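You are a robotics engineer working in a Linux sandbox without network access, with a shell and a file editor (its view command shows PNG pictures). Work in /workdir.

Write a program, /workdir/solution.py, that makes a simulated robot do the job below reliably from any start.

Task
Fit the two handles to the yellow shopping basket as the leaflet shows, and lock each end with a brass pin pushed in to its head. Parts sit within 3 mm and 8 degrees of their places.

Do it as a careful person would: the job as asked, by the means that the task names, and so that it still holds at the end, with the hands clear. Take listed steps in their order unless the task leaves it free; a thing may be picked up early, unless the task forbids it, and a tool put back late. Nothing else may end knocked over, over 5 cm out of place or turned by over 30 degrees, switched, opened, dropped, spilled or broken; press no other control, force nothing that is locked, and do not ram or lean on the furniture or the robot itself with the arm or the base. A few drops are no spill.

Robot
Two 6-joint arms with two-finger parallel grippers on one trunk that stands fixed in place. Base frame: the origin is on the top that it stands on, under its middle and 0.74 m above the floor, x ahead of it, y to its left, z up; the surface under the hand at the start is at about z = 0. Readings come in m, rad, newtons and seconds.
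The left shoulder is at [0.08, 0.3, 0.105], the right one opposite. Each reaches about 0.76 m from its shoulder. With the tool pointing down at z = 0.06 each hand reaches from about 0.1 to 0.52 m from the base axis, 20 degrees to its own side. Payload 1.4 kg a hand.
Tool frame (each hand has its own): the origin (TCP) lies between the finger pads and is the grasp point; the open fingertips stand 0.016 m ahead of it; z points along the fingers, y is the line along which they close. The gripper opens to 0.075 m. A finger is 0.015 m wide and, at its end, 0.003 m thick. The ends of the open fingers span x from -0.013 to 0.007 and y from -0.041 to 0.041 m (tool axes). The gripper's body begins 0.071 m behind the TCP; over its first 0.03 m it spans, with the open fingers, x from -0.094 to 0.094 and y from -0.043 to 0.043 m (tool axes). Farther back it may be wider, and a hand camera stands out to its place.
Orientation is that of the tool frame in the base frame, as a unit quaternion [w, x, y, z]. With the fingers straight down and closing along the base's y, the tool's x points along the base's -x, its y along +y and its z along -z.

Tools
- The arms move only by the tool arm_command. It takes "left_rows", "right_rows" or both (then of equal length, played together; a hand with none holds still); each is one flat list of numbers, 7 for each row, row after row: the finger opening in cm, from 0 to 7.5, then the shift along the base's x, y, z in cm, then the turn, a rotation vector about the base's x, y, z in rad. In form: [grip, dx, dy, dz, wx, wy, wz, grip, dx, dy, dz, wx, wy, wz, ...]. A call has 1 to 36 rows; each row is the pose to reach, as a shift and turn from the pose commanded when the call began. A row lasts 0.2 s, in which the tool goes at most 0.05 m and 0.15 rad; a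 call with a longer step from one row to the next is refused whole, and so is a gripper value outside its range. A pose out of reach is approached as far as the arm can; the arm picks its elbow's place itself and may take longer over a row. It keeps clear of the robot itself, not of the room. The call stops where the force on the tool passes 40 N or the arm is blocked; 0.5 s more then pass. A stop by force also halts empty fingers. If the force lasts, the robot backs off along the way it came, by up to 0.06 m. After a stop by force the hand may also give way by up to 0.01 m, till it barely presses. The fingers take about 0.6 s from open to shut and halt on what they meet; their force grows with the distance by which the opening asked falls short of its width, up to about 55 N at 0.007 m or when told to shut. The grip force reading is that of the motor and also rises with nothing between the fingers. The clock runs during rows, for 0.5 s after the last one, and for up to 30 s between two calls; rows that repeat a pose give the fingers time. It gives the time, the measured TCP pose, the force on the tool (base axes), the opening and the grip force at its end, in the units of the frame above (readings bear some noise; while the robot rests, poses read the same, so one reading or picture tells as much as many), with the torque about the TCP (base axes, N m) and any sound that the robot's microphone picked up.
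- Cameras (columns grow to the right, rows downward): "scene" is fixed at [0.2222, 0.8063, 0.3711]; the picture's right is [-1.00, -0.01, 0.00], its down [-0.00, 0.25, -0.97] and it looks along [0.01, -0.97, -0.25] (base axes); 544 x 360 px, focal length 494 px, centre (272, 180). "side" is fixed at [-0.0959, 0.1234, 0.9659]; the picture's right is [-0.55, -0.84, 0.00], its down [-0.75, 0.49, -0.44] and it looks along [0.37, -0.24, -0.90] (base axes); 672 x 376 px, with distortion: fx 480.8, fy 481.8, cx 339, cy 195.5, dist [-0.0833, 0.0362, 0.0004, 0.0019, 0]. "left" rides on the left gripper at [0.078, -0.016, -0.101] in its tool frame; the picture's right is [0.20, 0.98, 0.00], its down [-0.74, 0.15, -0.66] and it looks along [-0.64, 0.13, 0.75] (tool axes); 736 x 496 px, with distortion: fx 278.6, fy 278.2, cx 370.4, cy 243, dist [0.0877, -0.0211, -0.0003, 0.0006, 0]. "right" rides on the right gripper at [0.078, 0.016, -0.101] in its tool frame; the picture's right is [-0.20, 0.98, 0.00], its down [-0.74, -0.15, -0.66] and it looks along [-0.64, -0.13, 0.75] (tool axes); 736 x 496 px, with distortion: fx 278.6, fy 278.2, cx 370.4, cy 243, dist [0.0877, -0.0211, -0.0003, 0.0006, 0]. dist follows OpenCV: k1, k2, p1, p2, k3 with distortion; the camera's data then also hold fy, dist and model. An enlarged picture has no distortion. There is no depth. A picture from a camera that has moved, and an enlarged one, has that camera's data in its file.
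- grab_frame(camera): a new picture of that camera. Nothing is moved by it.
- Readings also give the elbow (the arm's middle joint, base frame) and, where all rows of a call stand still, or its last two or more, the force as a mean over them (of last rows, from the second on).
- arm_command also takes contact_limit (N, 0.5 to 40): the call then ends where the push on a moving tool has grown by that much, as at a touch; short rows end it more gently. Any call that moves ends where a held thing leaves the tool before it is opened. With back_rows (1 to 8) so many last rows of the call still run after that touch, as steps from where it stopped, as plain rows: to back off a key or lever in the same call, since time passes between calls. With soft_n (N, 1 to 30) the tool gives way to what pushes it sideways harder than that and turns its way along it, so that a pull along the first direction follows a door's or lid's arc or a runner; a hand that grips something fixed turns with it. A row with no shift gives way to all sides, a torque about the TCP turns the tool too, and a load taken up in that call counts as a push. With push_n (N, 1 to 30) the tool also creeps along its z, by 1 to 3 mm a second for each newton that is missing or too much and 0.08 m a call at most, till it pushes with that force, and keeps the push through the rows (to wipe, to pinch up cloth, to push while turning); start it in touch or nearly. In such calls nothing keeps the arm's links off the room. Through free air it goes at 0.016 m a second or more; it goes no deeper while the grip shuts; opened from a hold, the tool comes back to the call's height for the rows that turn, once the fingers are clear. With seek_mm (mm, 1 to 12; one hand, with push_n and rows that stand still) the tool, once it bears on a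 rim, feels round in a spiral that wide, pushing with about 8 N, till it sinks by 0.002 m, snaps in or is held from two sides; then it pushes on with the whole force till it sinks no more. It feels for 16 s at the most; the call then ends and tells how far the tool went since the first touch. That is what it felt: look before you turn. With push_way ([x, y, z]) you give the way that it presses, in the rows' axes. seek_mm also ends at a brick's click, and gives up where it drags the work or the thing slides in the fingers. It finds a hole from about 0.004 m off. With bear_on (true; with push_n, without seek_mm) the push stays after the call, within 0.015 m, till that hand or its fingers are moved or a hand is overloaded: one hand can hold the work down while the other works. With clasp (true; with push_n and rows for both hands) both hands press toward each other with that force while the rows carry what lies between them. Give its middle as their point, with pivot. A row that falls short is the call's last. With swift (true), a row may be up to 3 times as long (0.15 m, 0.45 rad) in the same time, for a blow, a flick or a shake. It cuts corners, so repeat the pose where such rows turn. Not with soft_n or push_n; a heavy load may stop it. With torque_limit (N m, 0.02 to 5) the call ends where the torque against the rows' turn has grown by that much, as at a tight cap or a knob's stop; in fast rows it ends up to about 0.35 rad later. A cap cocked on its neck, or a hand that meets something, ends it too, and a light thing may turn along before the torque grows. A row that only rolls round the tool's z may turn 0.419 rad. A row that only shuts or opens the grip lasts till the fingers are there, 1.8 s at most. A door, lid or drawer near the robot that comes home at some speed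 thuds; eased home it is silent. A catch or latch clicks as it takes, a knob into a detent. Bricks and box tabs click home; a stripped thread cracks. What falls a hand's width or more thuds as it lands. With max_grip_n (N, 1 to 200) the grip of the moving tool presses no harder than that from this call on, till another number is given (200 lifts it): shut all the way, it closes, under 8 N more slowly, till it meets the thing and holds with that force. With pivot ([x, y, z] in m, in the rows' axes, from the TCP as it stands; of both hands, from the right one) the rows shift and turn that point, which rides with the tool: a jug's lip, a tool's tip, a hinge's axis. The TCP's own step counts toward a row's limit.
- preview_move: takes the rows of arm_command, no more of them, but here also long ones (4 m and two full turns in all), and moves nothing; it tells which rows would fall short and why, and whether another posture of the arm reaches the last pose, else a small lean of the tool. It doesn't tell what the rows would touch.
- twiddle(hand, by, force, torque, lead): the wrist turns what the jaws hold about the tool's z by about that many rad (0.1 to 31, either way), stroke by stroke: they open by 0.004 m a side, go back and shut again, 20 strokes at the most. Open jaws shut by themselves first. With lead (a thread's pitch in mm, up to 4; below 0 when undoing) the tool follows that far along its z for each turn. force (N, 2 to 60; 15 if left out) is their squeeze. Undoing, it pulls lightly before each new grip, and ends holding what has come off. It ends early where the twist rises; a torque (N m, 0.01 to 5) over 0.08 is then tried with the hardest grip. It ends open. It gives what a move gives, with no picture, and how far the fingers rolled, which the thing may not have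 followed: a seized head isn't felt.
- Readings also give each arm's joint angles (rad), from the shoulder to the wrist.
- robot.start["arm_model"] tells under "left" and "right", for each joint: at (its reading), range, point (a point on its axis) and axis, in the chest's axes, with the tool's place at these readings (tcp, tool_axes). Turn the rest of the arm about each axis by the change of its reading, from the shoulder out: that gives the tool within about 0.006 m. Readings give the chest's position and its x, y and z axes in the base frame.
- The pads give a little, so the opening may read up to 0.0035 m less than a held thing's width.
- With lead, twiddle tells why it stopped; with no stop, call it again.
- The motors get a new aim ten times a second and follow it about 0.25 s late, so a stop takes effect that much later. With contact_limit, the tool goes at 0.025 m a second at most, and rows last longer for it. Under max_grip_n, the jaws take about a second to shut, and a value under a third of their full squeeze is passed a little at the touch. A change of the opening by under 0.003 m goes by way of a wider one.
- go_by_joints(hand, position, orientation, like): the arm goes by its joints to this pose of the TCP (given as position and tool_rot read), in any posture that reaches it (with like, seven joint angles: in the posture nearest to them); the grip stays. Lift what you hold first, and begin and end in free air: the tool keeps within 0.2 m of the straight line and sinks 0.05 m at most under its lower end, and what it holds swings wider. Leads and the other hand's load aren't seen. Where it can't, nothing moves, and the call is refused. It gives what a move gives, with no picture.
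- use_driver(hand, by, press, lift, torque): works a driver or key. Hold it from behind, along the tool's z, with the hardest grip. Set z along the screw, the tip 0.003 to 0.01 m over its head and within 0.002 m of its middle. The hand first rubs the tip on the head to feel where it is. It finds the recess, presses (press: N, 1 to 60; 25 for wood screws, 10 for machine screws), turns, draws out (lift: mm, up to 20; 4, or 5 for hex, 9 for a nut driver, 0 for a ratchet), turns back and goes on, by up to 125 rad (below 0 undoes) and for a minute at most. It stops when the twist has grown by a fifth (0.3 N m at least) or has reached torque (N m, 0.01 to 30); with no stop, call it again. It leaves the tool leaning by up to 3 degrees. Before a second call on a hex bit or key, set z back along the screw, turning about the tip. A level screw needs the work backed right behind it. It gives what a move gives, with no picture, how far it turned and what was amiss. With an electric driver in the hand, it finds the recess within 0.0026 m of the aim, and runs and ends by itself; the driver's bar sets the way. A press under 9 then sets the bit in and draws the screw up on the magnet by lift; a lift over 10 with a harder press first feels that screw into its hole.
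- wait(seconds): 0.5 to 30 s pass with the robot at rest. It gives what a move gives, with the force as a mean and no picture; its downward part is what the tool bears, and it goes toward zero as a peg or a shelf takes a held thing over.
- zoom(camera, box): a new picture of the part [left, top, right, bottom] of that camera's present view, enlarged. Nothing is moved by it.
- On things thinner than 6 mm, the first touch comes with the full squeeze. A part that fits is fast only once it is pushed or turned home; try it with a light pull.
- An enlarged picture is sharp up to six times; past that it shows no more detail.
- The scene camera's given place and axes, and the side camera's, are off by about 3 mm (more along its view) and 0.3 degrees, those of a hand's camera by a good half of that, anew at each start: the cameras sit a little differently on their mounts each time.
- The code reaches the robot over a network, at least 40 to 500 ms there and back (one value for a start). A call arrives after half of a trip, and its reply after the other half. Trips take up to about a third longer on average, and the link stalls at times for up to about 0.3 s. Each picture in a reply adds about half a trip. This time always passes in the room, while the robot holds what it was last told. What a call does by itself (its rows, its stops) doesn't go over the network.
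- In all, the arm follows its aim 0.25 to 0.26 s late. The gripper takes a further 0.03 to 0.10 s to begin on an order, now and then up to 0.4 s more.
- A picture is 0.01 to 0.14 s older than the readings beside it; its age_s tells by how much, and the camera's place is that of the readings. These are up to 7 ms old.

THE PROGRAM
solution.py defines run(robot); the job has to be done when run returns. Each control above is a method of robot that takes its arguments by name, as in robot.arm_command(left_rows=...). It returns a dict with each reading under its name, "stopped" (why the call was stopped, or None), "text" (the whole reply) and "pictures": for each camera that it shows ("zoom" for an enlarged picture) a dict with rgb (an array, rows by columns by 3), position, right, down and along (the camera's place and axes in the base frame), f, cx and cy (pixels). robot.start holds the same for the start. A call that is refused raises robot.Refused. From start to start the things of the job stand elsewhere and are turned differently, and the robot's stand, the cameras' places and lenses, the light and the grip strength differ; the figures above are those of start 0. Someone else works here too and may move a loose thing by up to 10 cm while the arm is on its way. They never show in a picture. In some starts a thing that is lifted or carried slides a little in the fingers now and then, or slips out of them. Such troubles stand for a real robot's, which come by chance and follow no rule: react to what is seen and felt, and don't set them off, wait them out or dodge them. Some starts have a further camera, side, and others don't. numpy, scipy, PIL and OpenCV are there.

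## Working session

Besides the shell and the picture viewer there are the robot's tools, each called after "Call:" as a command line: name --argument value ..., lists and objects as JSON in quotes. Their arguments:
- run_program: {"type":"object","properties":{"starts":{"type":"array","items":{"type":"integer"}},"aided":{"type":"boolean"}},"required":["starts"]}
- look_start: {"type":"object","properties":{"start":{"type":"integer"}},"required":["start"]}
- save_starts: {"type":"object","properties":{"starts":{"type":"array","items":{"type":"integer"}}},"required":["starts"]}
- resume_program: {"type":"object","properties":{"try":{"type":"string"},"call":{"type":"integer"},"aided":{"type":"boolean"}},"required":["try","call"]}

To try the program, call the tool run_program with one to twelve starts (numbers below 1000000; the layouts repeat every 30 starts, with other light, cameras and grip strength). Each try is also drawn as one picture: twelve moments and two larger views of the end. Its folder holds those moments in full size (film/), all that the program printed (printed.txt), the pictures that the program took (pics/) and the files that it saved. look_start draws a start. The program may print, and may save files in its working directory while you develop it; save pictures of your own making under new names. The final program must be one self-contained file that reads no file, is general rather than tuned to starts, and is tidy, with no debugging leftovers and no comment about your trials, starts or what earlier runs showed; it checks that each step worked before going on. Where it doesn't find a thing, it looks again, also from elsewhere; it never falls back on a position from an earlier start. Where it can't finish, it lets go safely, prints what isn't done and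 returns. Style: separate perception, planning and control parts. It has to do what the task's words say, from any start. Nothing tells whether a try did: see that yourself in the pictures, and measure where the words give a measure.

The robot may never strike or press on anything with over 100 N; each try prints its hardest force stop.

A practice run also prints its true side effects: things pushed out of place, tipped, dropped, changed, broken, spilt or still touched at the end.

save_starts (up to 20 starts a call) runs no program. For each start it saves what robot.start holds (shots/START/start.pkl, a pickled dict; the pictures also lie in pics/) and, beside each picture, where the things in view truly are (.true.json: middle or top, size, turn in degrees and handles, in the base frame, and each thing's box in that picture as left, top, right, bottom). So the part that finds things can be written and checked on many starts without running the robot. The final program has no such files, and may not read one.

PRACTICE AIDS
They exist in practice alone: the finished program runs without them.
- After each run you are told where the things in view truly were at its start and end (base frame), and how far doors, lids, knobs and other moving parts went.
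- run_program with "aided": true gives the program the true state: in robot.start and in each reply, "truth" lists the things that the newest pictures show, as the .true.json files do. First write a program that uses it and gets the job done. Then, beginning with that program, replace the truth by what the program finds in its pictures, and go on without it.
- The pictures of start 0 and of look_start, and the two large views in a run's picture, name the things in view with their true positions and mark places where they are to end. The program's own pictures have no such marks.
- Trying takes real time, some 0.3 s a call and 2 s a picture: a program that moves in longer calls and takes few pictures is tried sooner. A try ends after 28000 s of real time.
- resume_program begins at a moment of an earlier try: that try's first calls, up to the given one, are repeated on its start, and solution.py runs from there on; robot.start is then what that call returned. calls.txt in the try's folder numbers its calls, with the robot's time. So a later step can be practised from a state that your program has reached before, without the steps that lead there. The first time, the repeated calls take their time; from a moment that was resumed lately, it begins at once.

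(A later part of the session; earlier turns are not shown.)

```bash
cd /workdir && cat src/80_steps.py src/90_job.py
```

```text
# =============================================================================
# Control: taking things and putting them down
# =============================================================================

def shut_on(arm, grip, widest=0.0):
    """Shuts the fingers and checks by their opening that they hold the thing."""
    arm.grip(0)
    trace('gap', arm.gap, 'of', grip.width)
    if not max(grip.width - 4 * MM, 1.2 * MM) < arm.gap < max(grip.width + 2 * MM, widest):
        arm.grip(grip.opening)
        raise Stuck("the fingers did not get a proper hold")


def lift_out(station, arm, plan, tool, balls, height):
    """Takes over what the fingers have shut on, with the tool at that pose in its frame, and lifts it."""
    arm.held = Held(inverse(tool), balls, arm.tool @ inverse(tool))
    station.scene = station.scene.without(plan.thing)
    arm.way_out = height * EZ
    arm.withdraw()


def let_go(arm, opening, way_out):
    arm.held, arm.way_out = None, way_out
    arm.grip(opening)
    arm.withdraw()


def set_down(station, arm, place):
    """Lowers what the hand holds to that pose until it is borne, and lets it go."""
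    tool = place @ inverse(arm.held.frame)
    station.move_to(arm, shifted(tool, 0.04 * EZ))
    arm.way_out = 0.04 * EZ
    arm.line(shifted(tool, 0.024 * EZ))
    arm.settle(shifted(tool, 0.024 * EZ))
    arm.creep(shifted(tool, -3 * MM * EZ), -EZ, np.zeros(3), step=6 * MM)
    upright_thing = arm.held.balls is HANDLE_BALLS
    let_go(arm, arm.gap + 0.012, -HANDLE_BACK * arm.tool[:3, 2] if upright_thing else 0.04 * EZ)


def close_in_on_pin(station, arm, plan):
    """Goes down by sight to just above the pin. Gives its pose, and the eye from which that was last seen."""
    pin, eye = plan.thing, None
    for height in (LOOK_HEIGHT, 7 * MM):
        seen = station.sight_pin(arm, station.picture(arm), pin[:3, 3])
        if seen is not None:
            if length(seen[:2, 3] - plan.thing[:2, 3]) > 0.012 or abs(wrap(yaw_of(seen) - yaw_of(plan.thing))) > 0.2:
                plan.thing[:] = lying(seen)
                raise Replan("a pin lies elsewhere")
            pin, eye = upright(*seen[:2, 3], yaw_of(seen), seen[2, 3]), arm.camera[:3, 3]
        elif height < LOOK_HEIGHT and eye is None:
            raise Stuck("a pin is no longer where it was")
        arm.way_out = (ABOVE_PIN - height) * EZ
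        arm.line(shifted(pin @ plan.grip.open, height * EZ), step=0.008)
        arm.settle(shifted(pin @ plan.grip.open, height * EZ), within=MM, tries=2)
    return pin, eye


def take_pin(station, plan, widest=0.0):
    """Sets the fingertips on the table astride the pin, and lifts it. Gives the arm.

    The touch tells the table's height, and so how far along the line of sight the pin lies.
    """
    arm, grip = station.bring_out(plan.side), plan.grip
    arm.opening = grip.opening
    station.move_to(arm, shifted(plan.thing @ grip.open, ABOVE_PIN * EZ))
    seen, eye = close_in_on_pin(station, arm, plan)
    pin, sight = seen, seen[:3, 3] - eye
    for tries_left in (2, 1, 0):
        lag = arm.touch_down(pin @ grip.open)
        rise = np.clip(arm.lowest() + HEAD_RADIUS - seen[2, 3], -4 * MM, 4 * MM)
        pin = shifted(seen, sight * rise / sight[2])
        miss = (arm.tool - pin @ grip.open)[:3, 3]
        trace('down', 'rise %.1f lag %.1f' % (rise * 1e3, lag * 1e3), (miss @ pin[:3, :3] * 1e3).round(1), arm.force)
        if (length(miss[:2]) < 2.2 * MM and miss[2] < 3 * MM) or not tries_left:
            break
        arm.line(shifted(arm.tool, (lag + 4 * MM) * EZ))
        arm.settle(shifted(pin @ grip.open, 4 * MM * EZ), within=MM, tries=2)
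    shut_on(arm, grip, widest)
    offset = (inverse(pin @ grip.open) @ arm.tool)[:3, 3] * (1, 0, 1)
    lift_out(station, arm, plan, grip.shut @ pose(offset), PIN_BALLS, ABOVE_PIN + lag)
    return arm


def shift_pin(station, plan):
    arm = take_pin(station, plan, widest=0.019)
    set_down(station, arm, plan.goal)
    station.scene.pins.append(plan.goal)
    seen = station.sight_pin(arm, station.picture(arm), plan.goal[:3, 3])
    if seen is not None:
        plan.goal[:] = lying(seen)


def slide_basket(station, plan):
    arm, grip = station.bring_out(plan.side), plan.grip
    arm.opening = grip.opening
    station.move_to(arm, plan.thing @ grip.open @ pose(-RIM_BACK * EZ))
    basket = station.look_at_basket(arm)[1]
    if length(basket[:3, 3] - plan.thing[:3, 3]) > 0.01:
        raise Replan("the basket stands elsewhere")
    arm.way_out = -RIM_BACK * arm.tool[:3, 2]
    arm.line(basket @ grip.open, step=0.008)
    arm.settle(basket @ grip.open, within=MM)
    shut_on(arm, grip)
    held = inverse(plan.thing) @ arm.tool
    arm.follow(between(plan.thing, plan.goal, int(length(six(inverse(plan.thing) @ plan.goal) * (1, 1, 1, 0.15, 0.15, 0.15)) / 0.005) + 2)[1:] @ held)
    station.scene.basket = plan.goal
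    let_go(arm, grip.opening, -RIM_BACK * arm.tool[:3, 2])
    station.look_at_basket(arm, touched=True)
    trace('slid', inverse(plan.goal) @ station.scene.basket)


# =============================================================================
# Control: handles
# =============================================================================

def take_handle(station, plan):
    arm, grip = station.bring_out(plan.side), plan.grip
    arm.opening = grip.opening
    station.move_to(arm, plan.thing @ grip.open @ pose(-HANDLE_BACK * EZ))
    handle = station.sight_handle(arm, station.look(arm)[0], plan.thing)
    if handle is None:
        raise Stuck("a handle is no longer where it was")
    arm.way_out = -HANDLE_BACK * arm.tool[:3, 2]
    arm.line(handle @ grip.open, step=0.008)
    arm.settle(handle @ grip.open)
    shut_on(arm, grip)
    lift_out(station, arm, plan, grip.shut, HANDLE_BALLS, HANDLE_LIFT)
    return arm


def guide_handle(station, arm, place, touched=False):
    """Looks at the held handle with the other hand. Gives its seat, and how far each leg's end is from its own."""
    watcher = station.other(arm)
    picture, basket = station.look_at_basket(watcher, touched)
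    handle = station.sight_handle(watcher, picture, arm.tool @ arm.held.frame, in_fingers(arm.held.frame))
    if handle is None:
        raise Stuck("the handle does not show in the fingers")
    arm.held.frame = inverse(arm.tool) @ handle
    misses = carry(inverse(basket @ place) @ handle, LEG_ENDS) - LEG_ENDS
    trace('guide', (misses * 1e3).round(1).ravel(), arm.force, truths('basket handle'))
    return basket @ place, misses


def sink_handle(station, arm, place, goal, height):
    """Lowers the held handle to that height over its seat. Gives the seat anew, and how high the higher leg still is."""
    arm.creep(shifted(goal, height * EZ) @ inverse(arm.held.frame), -EZ, arm.held.frame[:3, 3], step=4.5 * MM)
    goal, misses = guide_handle(station, arm, place, touched=True)
    return goal, misses[:, 2].max()


def enter_sockets(station, arm, place):
    """Lines the legs up over their sockets and lowers their ends into them. Tells whether both went in."""
    for _ in range(5):
        goal, misses = guide_handle(station, arm, place)
        if np.abs(misses[:, :2]).max() < MM and np.abs(misses[:, 2] - HANDLE_HOVER).max() < 2 * MM:
            break
        tool = shifted(goal, HANDLE_HOVER * EZ) @ inverse(arm.held.frame)
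        arm.line(tool, step=0.005)
        arm.settle(tool, point=arm.held.frame[:3, 3])
    arm.way_out = 0.014 * EZ
    if sink_handle(station, arm, place, goal, HANDLE_HOVER - 0.012)[1] < SOCKET_TOP - SEATED_Z - 3.5 * MM:
        return True
    arm.withdraw()
    return False


def lower_handle(station, arm, place, face):
    """Lowers the handle in stages, then eases the grip so that it can right itself. Tells whether it is seated then."""
    goal, misses = guide_handle(station, arm, place)
    for height in (0.016, 6 * MM, -2 * MM):
        if height < misses[:, 2].min():
            goal, left = sink_handle(station, arm, place, goal, height)
            if left > height + 5 * MM:
                break
    arm.grip(arm.gap + 6 * MM)
    height = station.height_of_handle(station.other(arm), face)
    trace('eased', height, truths('basket handle'))
    if height is None or height < SEATED_WITHIN:
        return True
    arm.grip(0)
    return False


def seat_handle(station, plan):
    """Takes the handle to its sockets, while the other hand's camera guides it, and lets it go there."""
    place, face = inverse(station.scene.basket) @ plan.goal, face_of(station.scene.basket, plan.goal)
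    arm = take_handle(station, plan)
    station.move_to(arm, shifted(station.scene.basket @ place, (HANDLE_HOVER + 8 * MM) * EZ) @ plan.grip.shut)
    station.watch_handle([station.other(arm)], shifted(station.scene.basket @ place, HANDLE_HOVER / 2 * EZ))
    if not any(enter_sockets(station, arm, place) for _ in range(4)):
        raise Stuck("a handle does not go into its sockets")
    try:
        any(lower_handle(station, arm, place, face) for _ in range(3))
    finally:
        station.scene.fitted.append(face)
        let_go(arm, plan.grip.opening, -HANDLE_BACK * arm.tool[:3, 2])


# =============================================================================
# Control: pins
# =============================================================================

def line_up(station, arm, place, thing, out):
    """Brings a frame that rides with the hand's camera onto the hole's axis, that far out of the place in the basket."""
    tip = carry(arm.mount @ thing, PIN_TIP * EX)
    planned = station.scene.basket @ place
    station.look(arm)
    if length((station.scene.basket @ place - planned)[:3, 3]) > 0.015:
        raise Replan("the basket stands elsewhere")
    arm.way_out = -(PIN_STANDOFF - out) * planned[:3, 0]
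    arm.line(station.scene.basket @ place @ pose(-(out + 2 * MM) * EX) @ inverse(arm.mount @ thing), step=0.006)
    for _ in range(4):
        station.look_at_basket(arm)
        goal = station.scene.basket @ place @ pose(-out * EX)
        miss = carry(inverse(goal) @ arm.camera @ thing, PIN_TIP * EX) - PIN_TIP * EX
        trace('line up', (miss * 1e3).round(1), inverse(goal) @ arm.camera @ thing, truths('brass pin'))
        if length(miss * (0.2, 0.8, 1)) < 0.9 * MM and not arm.twisted(goal @ inverse(arm.mount @ thing)):
            break
        arm.settle(goal @ inverse(arm.mount @ thing), within=0.7 * MM, tries=3, point=tip)


def advance(station, arm, place, thing, out):
    """Advances a frame that rides with the camera to so far out of the place.

    Gives how far out it is then, and how far the place has given way.
    """
    home = station.scene.basket @ place
    arm.way_out = -(PIN_STANDOFF - out) * home[:3, 0]
    arm.creep(home @ pose(-out * EX) @ inverse(arm.mount @ thing), home[:3, 0], carry(arm.mount @ thing, PIN_TIP * EX))
    station.look_at_basket(arm, touched=True)
    from_home = inverse(station.scene.basket @ place)
    trace('advance', '%.1f' % (out * 1e3), from_home @ arm.camera @ thing, 'gave %.1f' % (-(from_home @ home)[0, 3] * 1e3), arm.force, truths('brass pin'))
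    return -(from_home @ arm.camera @ thing)[0, 3], -(from_home @ home)[0, 3]


def work_in(station, arm, place, pin):
    """Advances the held pin into its hole, and gives how far out it stays.

    In a soft grip a pin that comes too low tilts into the hole, while one that comes too high shoves the basket
    away; so the aim is lowered whenever the basket gives way.
    """
    out, stalls = PIN_HOVER, 0
    for _ in range(12):
        before = out
        out, gave = advance(station, arm, shifted(place, -min(stalls, 3) * 0.5 * MM * EZ), pin, max(out - 4.5 * MM, -MM))
        stalls += gave > 1.5 * MM and before - out < 2 * MM
        if out < MM or stalls > 4 or (gave > 1.5 * MM and out < 5 * MM):
            break
    return out


def back_out(station, arm, place, pin, out):
    """Draws the held pin out of the hole's mouth. Tells whether it came free of the basket."""
    for _ in range(3):
        out = advance(station, arm, place, pin, out + 6 * MM)[0]
        if out > PIN_HOVER - 2 * MM:
            return True
    return False


def enter_hole(station, arm, socket):
    """One try at bringing the held pin so deep into its hole that it stays there."""
    def way_in():
        held = inverse(arm.held.frame)
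        plan = station.planner().insertion(arm.side, socket, Grip(held, held, 0, 2 * HEAD_RADIUS))
        if not plan:
            raise Stuck("the pin cannot reach its hole as it is held")
        return inverse(station.scene.basket) @ plan.goal, plan.goal @ pose(-PIN_STANDOFF * EX) @ held

    pin = station.sight_held_pin(arm, joints_for(arm.side, way_in()[1]))
    place, standoff = way_in()
    place = shifted(place, -0.2 * MM * EZ)
    station.move_to(arm, standoff)
    arm.grip(0, SOFT)
    try:
        line_up(station, arm, place, pin, PIN_HOVER)
    except Replan:
        arm.grip(0)
        return False
    out = work_in(station, arm, place, pin)
    if out < SAFE_IN_HOLE or not back_out(station, arm, place, pin, out):
        return True
    arm.withdraw()
    arm.grip(0)
    return False


def insert_pin(station, plan):
    """Takes the pin to its socket and lets it go there."""
    socket = socket_of(station.scene.basket, plan.goal)
    arm = take_pin(station, plan)
    if not any(enter_hole(station, arm, socket) for _ in range(4)):
        raise Stuck("a pin does not go into its hole")
    station.scene.pinned.append(socket)
    let_go(arm, 0.02, arm.way_out)


def press_pin(station, plan, out):
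    """Presses a pin that stands so far out home with shut fingertips, until the basket gives way."""
    arm = station.bring_out(plan.side)
    place, head = inverse(station.scene.basket) @ plan.goal, inverse(plan.grip.shut @ arm.mount)
    arm.opening = 0.0
    station.move_to(arm, plan.goal @ pose(-PIN_STANDOFF * EX) @ plan.grip.shut)
    line_up(station, arm, place, head, out + 7 * MM)
    given = 0.0
    for _ in range(8):
        out, gave = advance(station, arm, place, head, out - 2.5 * MM)
        given = max(0.0, given + gave)
        if given > (2 * MM if out < 2 * MM else 8 * MM):
            break
    arm.withdraw()


def free_hand(station, arm):
    """After a failed step: gets the hand clear, and puts back what it still holds."""
    if arm.held is not None and arm.gap < 1.2 * MM:
        arm.held = None
    if arm.held is None and arm.opening < 0.02:
        arm.grip(0.02)
    arm.withdraw()
    if arm.held is not None:
        set_down(station, arm, arm.held.origin)


# =============================================================================
# The job
# =============================================================================

MOST_STEPS, MOST_TROUBLES = 60, 8


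class Job:
    """Does one step after another: first both handles, then the pins of the first handle, then those of the second."""

    def __init__(self, robot):
        self.robot, self.station = robot, Station(robot)
        # What has been seen in its place since the last step was done on it.
        self.seated, self.home = set(), set()
        self.pressed, self.reviewed = [], False
        self.last = 1.0

    def arms(self):
        """The arm that worked last, then the other one."""
        for side in (self.last, -self.last):
            yield self.station.bring_out(side)

    def carry_out(self, step, plan, *details):
        trace('STEP', step.__name__, plan.side, 'room', plan.room, plan.grip.shut, 'penalty', plan.grip.penalty)
        self.last = plan.side
        step(self.station, plan, *details)

    def make_room(self, socket=None):
        plan = self.station.planner().make_room(socket)
        if not plan:
            raise Stuck("no way to go on was found")
        self.carry_out(slide_basket, plan)

    def measure(self, sight, place):
        """What the sight of that place gives; if nothing, it is tried from elsewhere."""
        values = (sight(self.arms(), place) for _ in range(3))
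        return next((value for value in values if value is not None), None)

    def confirm_handle(self, face):
        height = self.measure(self.station.sight_seat, face)
        trace('seated', height, truths('basket handle'))
        if height is None or height > SEATED_WITHIN:
            self.station.scene.fitted.remove(face)
            raise Stuck("a handle is not in its sockets")
        self.seated.add(face)

    def confirm_pin(self, socket):
        out = self.measure(self.station.sight_head, socket)
        if out is None:
            self.station.scene.pinned.remove(socket)
            raise Stuck("a pin is not in its hole")
        if out < HOME_WITHIN + 0.4 * MM * min(self.pressed.count(socket), 3):
            self.home.add(socket)
        elif plan := self.station.planner().push(socket, self.last):
            self.pressed.append(socket)
            self.carry_out(press_pin, plan, out)
        else:
            self.make_room(socket)

    def next_handle(self):
        if not self.station.scene.handles:
            raise Stuck("a handle was not found")
        if plan := self.station.planner().next_handle():
            self.carry_out(seat_handle, plan)
            self.last = -plan.side
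        else:
            self.make_room()

    def next_pin(self, sockets):
        if not self.station.scene.pins:
            raise Stuck("a pin was not found")
        planner = self.station.planner()
        if plan := best_of(map(planner.lock, sockets)):
            self.carry_out(insert_pin, plan)
        elif plan := next(filter(None, map(planner.stage, sockets)), None):
            self.carry_out(shift_pin, plan)
        else:
            self.make_room(sockets[0])

    def step(self):
        """Does the next step. Tells whether there was one."""
        scene = self.station.scene
        empty = [(face, end) for face in scene.fitted for end in (-1, 1) if (face, end) not in scene.pinned]
        if unsure := [face for face in scene.fitted if face not in self.seated]:
            self.confirm_handle(unsure[0])
        elif len(scene.fitted) < 2:
            self.next_handle()
        elif unsure := [socket for socket in scene.pinned if socket not in self.home]:
            self.confirm_pin(unsure[0])
        elif empty:
            self.next_pin([socket for socket in empty if socket[0] == empty[0][0]])
        elif not self.reviewed:
            self.reviewed, self.home = True, {scene.pinned[-1]}
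        else:
            return False
        return True

    def clear_hands(self):
        arms = sorted(self.station.arms.values(), key=lambda arm: arm.held is not None)
        for action in (lambda arm: arm.held is None and free_hand(self.station, arm),
                       lambda arm: arm.held is None and self.station.rest(arm),
                       lambda arm: free_hand(self.station, arm), self.station.rest):
            for arm in arms:
                try:
                    action(arm)
                except (Stuck, self.robot.Refused) as trouble:
                    print(f"While clearing the {arm.name} hand: {trouble}.")

    def work(self):
        troubles, surveyed = 0, False
        for _ in range(MOST_STEPS):
            try:
                if self.station.scene.basket is None:
                    self.station.get_bearings()
                if not surveyed:
                    self.station.survey()
                    keep(self.station)
                    surveyed = True
                if not self.step():
                    break
            except Replan as change:
                trace('REPLAN', change)
                for arm in self.station.arms.values():
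                    arm.withdraw()
            except (Stuck, self.robot.Refused) as trouble:
                print(f"Trouble: {trouble}.", TAP[0].n)
                trace('TROUBLE', trouble)
                troubles, surveyed = troubles + 1, False
                if troubles > MOST_TROUBLES:
                    break
                self.clear_hands()
                self.station.daring = 3 * MM * troubles
        self.clear_hands()

    def report(self):
        handles, pins = 2 - len(self.seated), 4 - len(self.home)
        print(f"Not done: {handles} of 2 handles and {pins} of 4 pins." if handles or pins else "Both handles are fitted and locked.")
```

```bash
cd /workdir && cat src/70_arm.py src/75_lookout.py
```

```text
# =============================================================================
# Control: one arm
# =============================================================================

FIRM, SOFT = 200, 1.5


class Stuck(Exception):
    """A step did not work."""


class Replan(Exception):
    """A thing was seen at another place than planned; the scene has been put right."""


@dataclass
class Held:
    """What a hand holds: its pose in the tool's axes, the balls that fill it, and where it was taken from."""
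    frame: np.ndarray
    balls: np.ndarray
    origin: np.ndarray


def in_short_steps(origin, poses):
    """The poses, with more of them wherever a step is too long for one row."""
    parts = []
    for start, end in zip([origin, *poses], poses):
        rows = max(length(end[:3, 3] - start[:3, 3]) / 0.047, length(rotvec(end @ inverse(start))) / 0.143)
        parts.append(between(start, end, int(rows) + 1)[1:])
    return np.concatenate(parts)


class Arm:
    """Moves one arm and takes its camera's pictures. It is given true poses and corrects for the readings' errors."""

    def __init__(self, robot, name, calibration):
        self.robot, self.name, self.side, self.calibration = robot, name, SIDES[name], calibration
        self.angles = None
        self.read(robot.start)
        self.opening = min(OPEN, self.gap)
        self.given_mount = inverse(self.reading) @ Picture(robot.start["pictures"][name]).camera
        self.balance = white_balance(robot.start["pictures"][name]["rgb"])
        self.lens = self._picture(robot.start["pictures"][name], self.camera, 0.06)
        self.lens.cover([carry(self.tool, piece) for gap in (0, 0.02) for piece in gripper_pieces(gap)], 0.06)
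        self.lens.free = np.pad(self.lens.free[15:-15, 15:-15], 15)
        self.held = None
        # The shift that frees the hand while it is close to something.
        self.way_out = None

    def read(self, reply):
        w, *xyz = reply[f"{self.name}_tool_rot"]
        self.reading = pose(reply[f"{self.name}_position"], Rotation.from_quat([*xyz, w]).as_matrix())
        before, self.angles = self.angles, joints_for(self.side, self.reading)
        if before is not None:
            self.calibration.moved(self.side, self.angles - before)
        self.gap = reply[f"{self.name}_finger_gap"]
        self.force = np.array(reply[f"{self.name}_contact_force"])
        self.reply = reply

    @property
    def tool(self):
        return self.calibration.true_tool(self.side, self.angles)

    @property
    def joints(self):
        return joints_for(self.side, self.tool)

    @property
    def mount(self):
        return self.given_mount @ self.calibration.seat(self.side)

    @property
    def camera(self):
        return self.tool @ self.mount

    @property
    def load(self):
        return np.zeros((0, 4)) if self.held is None else np.c_[carry(self.held.frame, self.held.balls[:, :3]), self.held.balls[:, 3]]

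    def body(self):
        return arm_boxes(self.side, self.joints, self.gap)

    def boxes(self):
        """The arm and its load as obstacles."""
        return self.body() + [Box(self.tool @ pose(ball[:3]), np.full(3, ball[3])) for ball in self.load[::2]]

    def space(self, obstacles):
        return Space(self.side, obstacles, max(self.gap, self.opening), self.load, self.calibration.offsets(self.side))

    def rows(self, origin, poses):
        steps = [(self.opening * 100, *(100 * (p[:3, 3] - origin[:3, 3])), *rotvec(p @ inverse(origin))) for p in poses]
        return {f"{self.name}_rows": [round(float(value), 5) for step in steps for value in step]}

    def follow(self, tools, strict=True, **options):
        """Plays the poses as rows. Unless strict, the arm may fall short of them."""
        origin, poses = self.reading, self.calibration.read_tools(self.side, np.array(tools))
        if np.isnan(poses).any():
            raise Stuck(f"a pose is beyond the {self.name} arm's reach")
        poses = in_short_steps(origin, poses)
        for _ in range(len(poses)):
            turns = length(rotvec(poses[:36] @ inverse(origin)))
            count = int(np.argmax(np.r_[turns > 2.4, True]))
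            self.read(self.robot.arm_command(**self.rows(origin, poses[:count]), **options))
            origin, poses = poses[count - 1], poses[count:]
            short = any("out of reach" in key for key in self.reply) and length(origin[:3, 3] - self.reading[:3, 3]) > 6 * MM
            if (self.reply["stopped"] and not options) or (short and strict):
                raise Stuck(f"the {self.name} arm was stopped: {self.reply['stopped'] or 'out of reach'}")
            if short or self.reply["stopped"] or not len(poses):
                break

    def travel(self, corners, strict=True):
        """Goes along a way through joint space, slower at both of its ends and with a load."""
        fine = np.concatenate([np.linspace(a, b, 200) for a, b in zip(corners, corners[1:])])
        tools = tool_frame(self.side, fine)
        effort = np.maximum.reduce([length(np.diff(tools[:, :3, 3], axis=0)) / 0.04,
                                    length(rotvec(tools[1:] @ inverse(tools[:-1]))) / 0.13,
                                    np.abs(np.diff(fine, axis=0)).max(1) / 0.16]) * (1.5 if len(self.load) else 1)
        done = np.r_[0, np.cumsum(effort)]
        marks = np.linspace(0, done[-1], int(done[-1]) + 2)
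        marks = np.sort(np.r_[marks[1:], marks[1] / 3, marks[-1] - marks[1] / 3])
        self.follow(tools[np.minimum(np.searchsorted(done, marks), len(tools) - 1)], strict)

    def line(self, goal, step=0.015, **options):
        start = self.tool
        count = max(length(goal[:3, 3] - start[:3, 3]) / step, length(rotvec(goal @ inverse(start))) / 0.08)
        self.follow(between(start, goal, int(count) + 1)[1:], **options)

    def twisted(self, goal):
        return length(rotvec(goal @ inverse(self.tool))) > 0.015

    def correct(self, goal, point):
        """One step that brings the tool's point to that of the goal; a slight twist is left as it is."""
        self.line(goal if self.twisted(goal) else shifted(self.tool, carry(goal, point) - carry(self.tool, point)))

    def settle(self, goal, within=0.6 * MM, tries=4, point=(0, 0, 0)):
        """Corrects what friction leaves between the tool's point and that of the goal."""
        for _ in range(tries):
            if length(carry(goal, point) - carry(self.tool, point)) < within and not self.twisted(goal):
                break
            self.correct(goal, point)

    def creep(self, goal, direction, point, step=3 * MM):
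        """Advances along the goal's line in short calls that correct each other, unless something blocks it."""
        distance = (carry(goal, point) - carry(self.tool, point)) @ direction
        for left in np.linspace(distance, 0, int(abs(distance) / step) + 2)[1:]:
            if (carry(goal, point) - carry(self.tool, point)) @ direction - left > step + 3 * MM:
                break
            self.correct(shifted(goal, -left * direction), point)

    def touch_down(self, goal, step=2.5 * MM):
        """Sinks along the goal's upright line until the tool lags behind its orders. Gives that lag."""
        lag = 0.0
        for _ in range(8):
            height = self.tool[2, 3]
            self.line(shifted(self.tool, (*(goal - self.tool)[:2, 3], -step)))
            lag += step - (height - self.tool[2, 3])
            if lag > 4 * MM:
                break
        return lag

    def lowest(self):
        """The height of the fingertips' lowest corner."""
        return carry(self.tool, np.concatenate(gripper_pieces(self.gap)[:2]))[:, 2].min()

    def pause(self):
        self.read(self.robot.wait(seconds=0.5))

    def withdraw(self):
        way_out, self.way_out = self.way_out, None
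        if way_out is not None:
            self.line(shifted(self.tool, way_out), step=0.008, strict=False)

    def grip(self, opening, force=FIRM):
        self.opening = float(np.clip(opening, 0, OPEN))
        self.read(self.robot.arm_command(**self.rows(np.eye(4), [np.eye(4)]), max_grip_n=force))

    def picture(self):
        return self._picture(self.robot.grab_frame(camera=self.name)["pictures"][self.name], self.camera)

    def zoom(self, whole, points, margin=8):
        """An enlarged picture of the points; whole is a plain picture taken from here."""
        pixels = whole.pixels(points)
        size = np.array([whole.width, whole.height], float)
        low, high = np.clip(pixels.min(0) - margin, 0, size), np.clip(pixels.max(0) + margin, 0, size)
        half = size / 2 * np.clip(((high - low) / size).max(), 1 / 6, 0.9)
        middle = np.clip((low + high) / 2, half, size - half)
        box = [int(round(value)) for value in (*(middle - half), *(middle + half))]
        return self._picture(self.robot.zoom(camera=self.name, box=box)["pictures"]["zoom"], whole.camera).among(whole.hiding)

    def _picture(self, data, camera, margin=0.02):
        picture = Picture(data, self.balance)
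        picture.camera = camera
        picture.cover([carry(camera @ inverse(self.mount), piece) for piece in gripper_pieces(self.gap)], margin)
        return picture


# =============================================================================
# Control: both arms, and looking about
# =============================================================================

class Station:
    """Both arms and what is known of the table."""

    def __init__(self, robot):
        self.rng = np.random.default_rng(0)
        self.calibration = Calibration()
        self.arms = {side: Arm(robot, name, self.calibration) for name, side in SIDES.items()}
        self.scene = Scene()
        self.daring = 0.0

    def planner(self):
        return Planner(self.scene, {side: self.calibration.offsets(side) for side in self.arms}, self.rng, self.daring)

    def other(self, arm):
        return self.arms[-arm.side]

    def space(self, arm):
        return arm.space(self.scene.obstacles() + self.other(arm).boxes())

    # ---- free moves

    def path(self, arm, joints):
        """A free way to the posture, or None. What the hand carries passes over the basket only if it has to."""
        space = self.space(arm)
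        choices = [(space, 0.018), (space, 0.009)]
        if len(arm.load) and self.scene.basket is not None:
            choices.insert(0, (replace(space, barred=[basket_mouth(self.scene.basket)]), 0.018))
        paths = (space.path(arm.joints, joints, margin, self.rng) for space, margin in choices)
        return next(filter(None, paths), None)

    def move(self, arm, joints):
        path = self.path(arm, joints) if joint_room(joints) > -0.1 else None
        if path is None:
            raise Stuck(f"no free way for the {arm.name} arm")
        arm.travel(path)

    def move_to(self, arm, tool):
        self.move(arm, joints_for(arm.side, tool))

    def rest(self, arm):
        if np.abs(arm.joints - rest_joints(arm.side)).max() > 0.1:
            self.move(arm, rest_joints(arm.side))

    def bring_out(self, side):
        """The arm on that side, with the other one out of its way."""
        self.rest(self.arms[-side])
        return self.arms[side]

    def go_to_view(self, arm, views, scores):
        """Brings the camera to the best place that it can get to, and gives that place's index or None."""
        for index in views.ranked(scores, self.space(arm), arm.joints)[:4]:
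            path = self.path(arm, views.joints[index])
            if path is not None:
                arm.travel(path, strict=False)
                return index
        return None

    # ---- looking

    def picture(self, arm):
        picture = arm.picture()
        picture.cover([box.corners() for box in self.other(arm).body() + arm.body()[:2]], 0.02)
        return picture

    def look(self, arm, touched=False):
        """A picture, and the basket as seen in it or None. It learns from the basket, which may have been touched.

        A sight that is at odds with what is known is repeated before it is believed.
        """
        for repeated in (False, True):
            picture, before = self.picture(arm), self.scene.basket
            fit = locate_basket(picture.without(self.scene.on_basket()), before)
            if not is_basket(fit):
                trace('no basket', '%.2f' % fit.likeness, fit.edges)
                return picture, None
            seen = inverse(picture.camera) @ fit.frame
            for moved in (True,) if touched or before is None else (False, True) if repeated else (False,):
                if self.calibration.sight(arm.side, arm.angles, arm.given_mount, seen, fit.information, moved):
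                    if not moved:
                        self.scene.drift(self.calibration.basket @ inverse(before))
                    self.scene.basket, picture.camera = self.calibration.basket, arm.camera
                    trace('look', arm.name, '%.2f' % fit.likeness, fit.edges, 'chi %.1f' % self.calibration.surprise, self.scene.basket)
                    return picture, picture.camera @ seen
                trace('ODD', arm.name, '%.2f' % fit.likeness, fit.edges, 'chi %.1f' % self.calibration.surprise, fit.frame)
            arm.pause()
        return picture, None if before is None else fit.frame

    def look_at_basket(self, arm, touched=False):
        for _ in range(2):
            picture, basket = self.look(arm, touched)
            if basket is not None:
                return picture, basket
        raise Stuck("the basket is not in sight")

    def sight_pin(self, arm, picture, place):
        """The pin that lies at about that place, or None."""
        zoom = arm.zoom(picture, place + 0.028 * CUBE).among(self.scene.basket_parts())
        fit = fit_pin(zoom, place)
        trace('pin', '%.2f' % fit.likeness, fit.edges, fit.frame)
        return fit.frame if is_pin(fit) else None

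    def watch(self, arms, eyes, points, worth):
        """Brings a hand's camera to one of the eyes, with the points and the basket in sight. Gives that arm.

        Worth rates viewpoints apart from that.
        """
        for arm in arms:
            views = Viewpoints(arm.side, arm.mount, arm.lens, aimed_postures(arm.side, arm.mount, eyes, points.mean(0), self.rng))
            if len(views.joints):
                idle = self.other(arm).body()
                shown = views.sees(points, [basket_hull(self.scene.basket), *self.scene.on_basket_except(points), *idle]).mean(1)
                scores = ramp(shown, 0.5, 1) * ramp(views.sees_basket(self.scene.basket, idle), 0.3, 0.9) * worth(views)
                if self.go_to_view(arm, views, scores) is not None:
                    return arm
        raise Stuck("no place to look from")

    def watch_handle(self, arms, handle):
        angles = np.linspace(0, np.pi, 7)
        points = carry(handle, np.r_[np.c_[np.cos(angles), 0 * angles, np.sin(angles)] * SOCKET_X + ARCH_Z * EZ,
                                     [(SOCKET_X, 0, 0.045), (-SOCKET_X, 0, 0.045)]])
        alike = self.scene.on_basket_except(points) + [box for other in self.scene.handles for box in handle_boxes(other)]

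        def worth(views):
            sight = views.eyes - points.mean(0)
            facing = np.abs(unit(sight) @ handle[:3, 1]) / length(sight)
            return facing * views.apart_from(alike, points) ** 3 * (0.5 + views.apart_from(list(map(holder_box, self.scene.holders)), points))

        return self.watch(arms, handle_eyes(handle, self.rng), points, worth)

    def sight_handle(self, arm, picture, guess, spread=UPRIGHT):
        """The handle that is at about that pose, or None."""
        picture = picture.among(basket_boxes(self.scene.basket) + list(map(holder_box, self.scene.holders)))
        zoom = arm.zoom(picture, carry(guess, CUBE * (0.065, 0.005, 0.065) + 0.06 * EZ))
        fit = fit_handle([zoom.without([box_between(self.scene.basket, *ends) for ends in socket_boxes()], 0.005)], guess, spread)
        trace('handle', '%.2f' % fit.likeness, fit.edges, inverse(guess) @ fit.frame)
        return fit.frame if fit.likeness > 0.45 and fit.edges >= 25 else None

    def height_of_handle(self, arm, face):
        """How far the handle on that side is above its seat, at its higher end; None if there is none."""
        picture, basket = self.look_at_basket(arm)
        for height in (0, HANDLE_HOVER / 2):
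            handle = self.sight_handle(arm, picture, shifted(seat(basket, face), height * EZ))
            if handle is not None:
                return carry(inverse(seat(basket, face)) @ handle, LEG_ENDS)[:, 2].max()
        return None

    def sight_seat(self, arms, face):
        return self.height_of_handle(self.watch_handle(arms, seat(self.scene.basket, face)), face)

    def sight_head(self, arms, socket):
        """How far the pin in that socket stands out of its home; None if none shows."""
        home = hole(self.scene.basket, *socket)
        points = carry(home, CUBE * (10 * MM, 5 * MM, 0) + (-4 * MM, 0, HEAD_RADIUS))
        below = replace(self.scene, fitted=[], pinned=[])

        def worth(views):
            clear = views.sees(points, [box for face in self.scene.fitted for box in handle_boxes(seat(self.scene.basket, face))]).all(1)
            return clear * (0.3 + bare_behind(views.eyes[:, None], points, below, [])) / length(views.eyes - home[:3, 3])

        arm = self.watch(arms, around(self.rng, home, (-0.045, -0.09, 0.1), (0.03, 0.09, 0.2)), points, worth)
        picture, basket = self.look_at_basket(arm)
        home = hole(basket, *socket)
        zoom = arm.zoom(picture, carry(home, 0.022 * CUBE - 4 * MM * EX))
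        fit = fit_head(zoom.among([box for face in self.scene.fitted for box in handle_boxes(seat(basket, face))]), home)
        trace('head', '%.2f' % fit.likeness, fit.edges, inverse(home) @ fit.frame, 'eye', carry(inverse(home), picture.eye), truths('brass pin'))
        return -(inverse(home) @ fit.frame)[0, 3] if fit.likeness > 0.55 and fit.edges >= 16 else None

    def sight_held_pin(self, arm, near):
        """Looks at the pin in the fingers against the bare table, near that posture. Gives its pose in the camera's axes."""
        blend = self.rng.choice([0, 0, 0.5, 1], (1500, 1))
        joints = near + blend * (arm.joints - near) + self.rng.random((1500, 1)) * self.rng.normal(size=(1500, 6)) * (0.3, 0.3, 0.3, 0.4, 0.4, 0.8)
        views = Viewpoints(arm.side, arm.mount, arm.lens, joints[joint_room(joints) > 0.12])
        around_pin = carry(arm.held.frame, CUBE * (0.022, 0.012, 0.006) + 8 * MM * EX)
        points = placed(tool_frame(arm.side, views.joints), np.c_[around_pin, np.zeros(8)])[..., :3]
        bare = bare_behind(views.eyes[:, None], points, self.scene, self.other(arm).body())
        beside = basket_mouth(self.scene.basket).distance(points.mean(1)) > 0.025
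        if self.go_to_view(arm, views, bare ** 8 * beside / (0.03 + views.travel(near))) is None:
            raise Stuck("no place to look at the pin")
        picture = arm.picture()
        zoom = arm.zoom(picture, carry(arm.tool, around_pin))
        fit = fit_held_pin(zoom, arm.tool @ arm.held.frame, arm.tool)
        trace('held', '%.2f' % fit.likeness, fit.edges, inverse(arm.tool @ arm.held.frame) @ fit.frame)
        if fit.likeness < 0.7:
            raise Stuck("the pin does not show between the fingers")
        arm.held.frame = inverse(arm.tool) @ fit.frame
        return inverse(zoom.camera) @ fit.frame

    # ---- the survey

    def survey_views(self, arm):
        return Viewpoints(arm.side, arm.mount, arm.lens, survey_postures(arm.side, arm.mount, self.rng))

    def get_bearings(self):
        """Finds the basket and looks at it with each hand at several rolls, which tells the arms' errors."""
        for arm in self.arms.values():
            arm.travel([arm.joints, arm.joints - (0, 0.25, 0, 0, 0, 0), rest_joints(arm.side)], strict=False)
        middle = np.array(list(itertools.product(np.linspace(0.1, 0.45, 6), np.linspace(-0.22, 0.22, 7), (0.05,))))
        for arm in self.arms.values():
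            views, sights = self.survey_views(arm), 0
            untried = np.ones(len(views.joints))
            for roll in (-1.5, 0, 1.5, -0.8, 0.8, -1.5, 0):
                points = middle if self.scene.basket is None else basket_hull(self.scene.basket).corners()
                share = views.sees(points, self.other(arm).boxes()).mean(1)
                near = np.minimum(1, 0.36 / length(views.eyes - points.mean(0)))
                rolled = np.exp(-(views.joints[:, 5] - roll * arm.side) ** 2)
                index = self.go_to_view(arm, views, untried * share ** 3 * near * rolled)
                if index is not None:
                    untried[views.travel(views.joints[index]) < 0.08] = 0
                    sights += self.look(arm)[1] is not None
                if sights == 3:
                    break
            self.rest(arm)
        if self.scene.basket is None:
            raise Stuck("the basket was not found")

    def survey(self):
        """Looks over the whole table and finds all that stands or lies on it."""
        self.scene = Scene(self.scene.basket, fitted=self.scene.fitted, pinned=self.scene.pinned)
        cells = table_grid(0.025).reshape(-1, 3)
        cells = cells[in_work_area(cells) & np.all([box.distance(cells) > 0.005 for box in ROBOT_BOXES], 0)]
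        wanted, tried = np.ones(len(cells)), []
        for arm in self.arms.values():
            views = self.survey_views(arm)
            sight = views.eyes[:, None] - cells
            worth = views.sees(cells, [basket_hull(self.scene.basket), *self.other(arm).body()[2:5]])
            worth = worth * ramp(sight[..., 2] / length(sight), 0.45, 0.8) * ramp(cells[:, 1] * arm.side, -0.15, 0)
            for _ in range(7):
                scores = worth @ wanted
                enough = scores.max() < (14 if len(self.scene.pins) + len(self.scene.pinned) >= 4 else 3)
                index = None if enough else self.go_to_view(arm, views, scores)
                if index is None:
                    break
                picture = self.look(arm)[0].without([basket_hull(self.scene.basket), *self.scene.basket_parts()])
                wanted *= 1 - 0.75 * worth[index] * picture.sees(cells)
                worth[views.travel(views.joints[index]) < 0.05] = 0
                self.scene.pictures.append(picture)
                self.add_pins(arm, picture, tried)
            self.rest(arm)
        take_stock(self.scene)

    def add_pins(self, arm, picture, tried):
        """Looks closer at each new brass spot, but twice at most at one that is no pin."""
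        for place in brass_spots(picture):
            known = any(length(place - pin[:3, 3]) < 0.02 for pin in self.scene.pins)
            if not known and sum(length(place - other) < 0.02 for other in tried) < 2:
                tried.append(place)
                pin = self.sight_pin(arm, picture, place)
                if pin is not None and all(length(pin[:3, 3] - other[:3, 3]) > 0.012 for other in self.scene.pins):
                    self.scene.pins.append(lying(pin))
```

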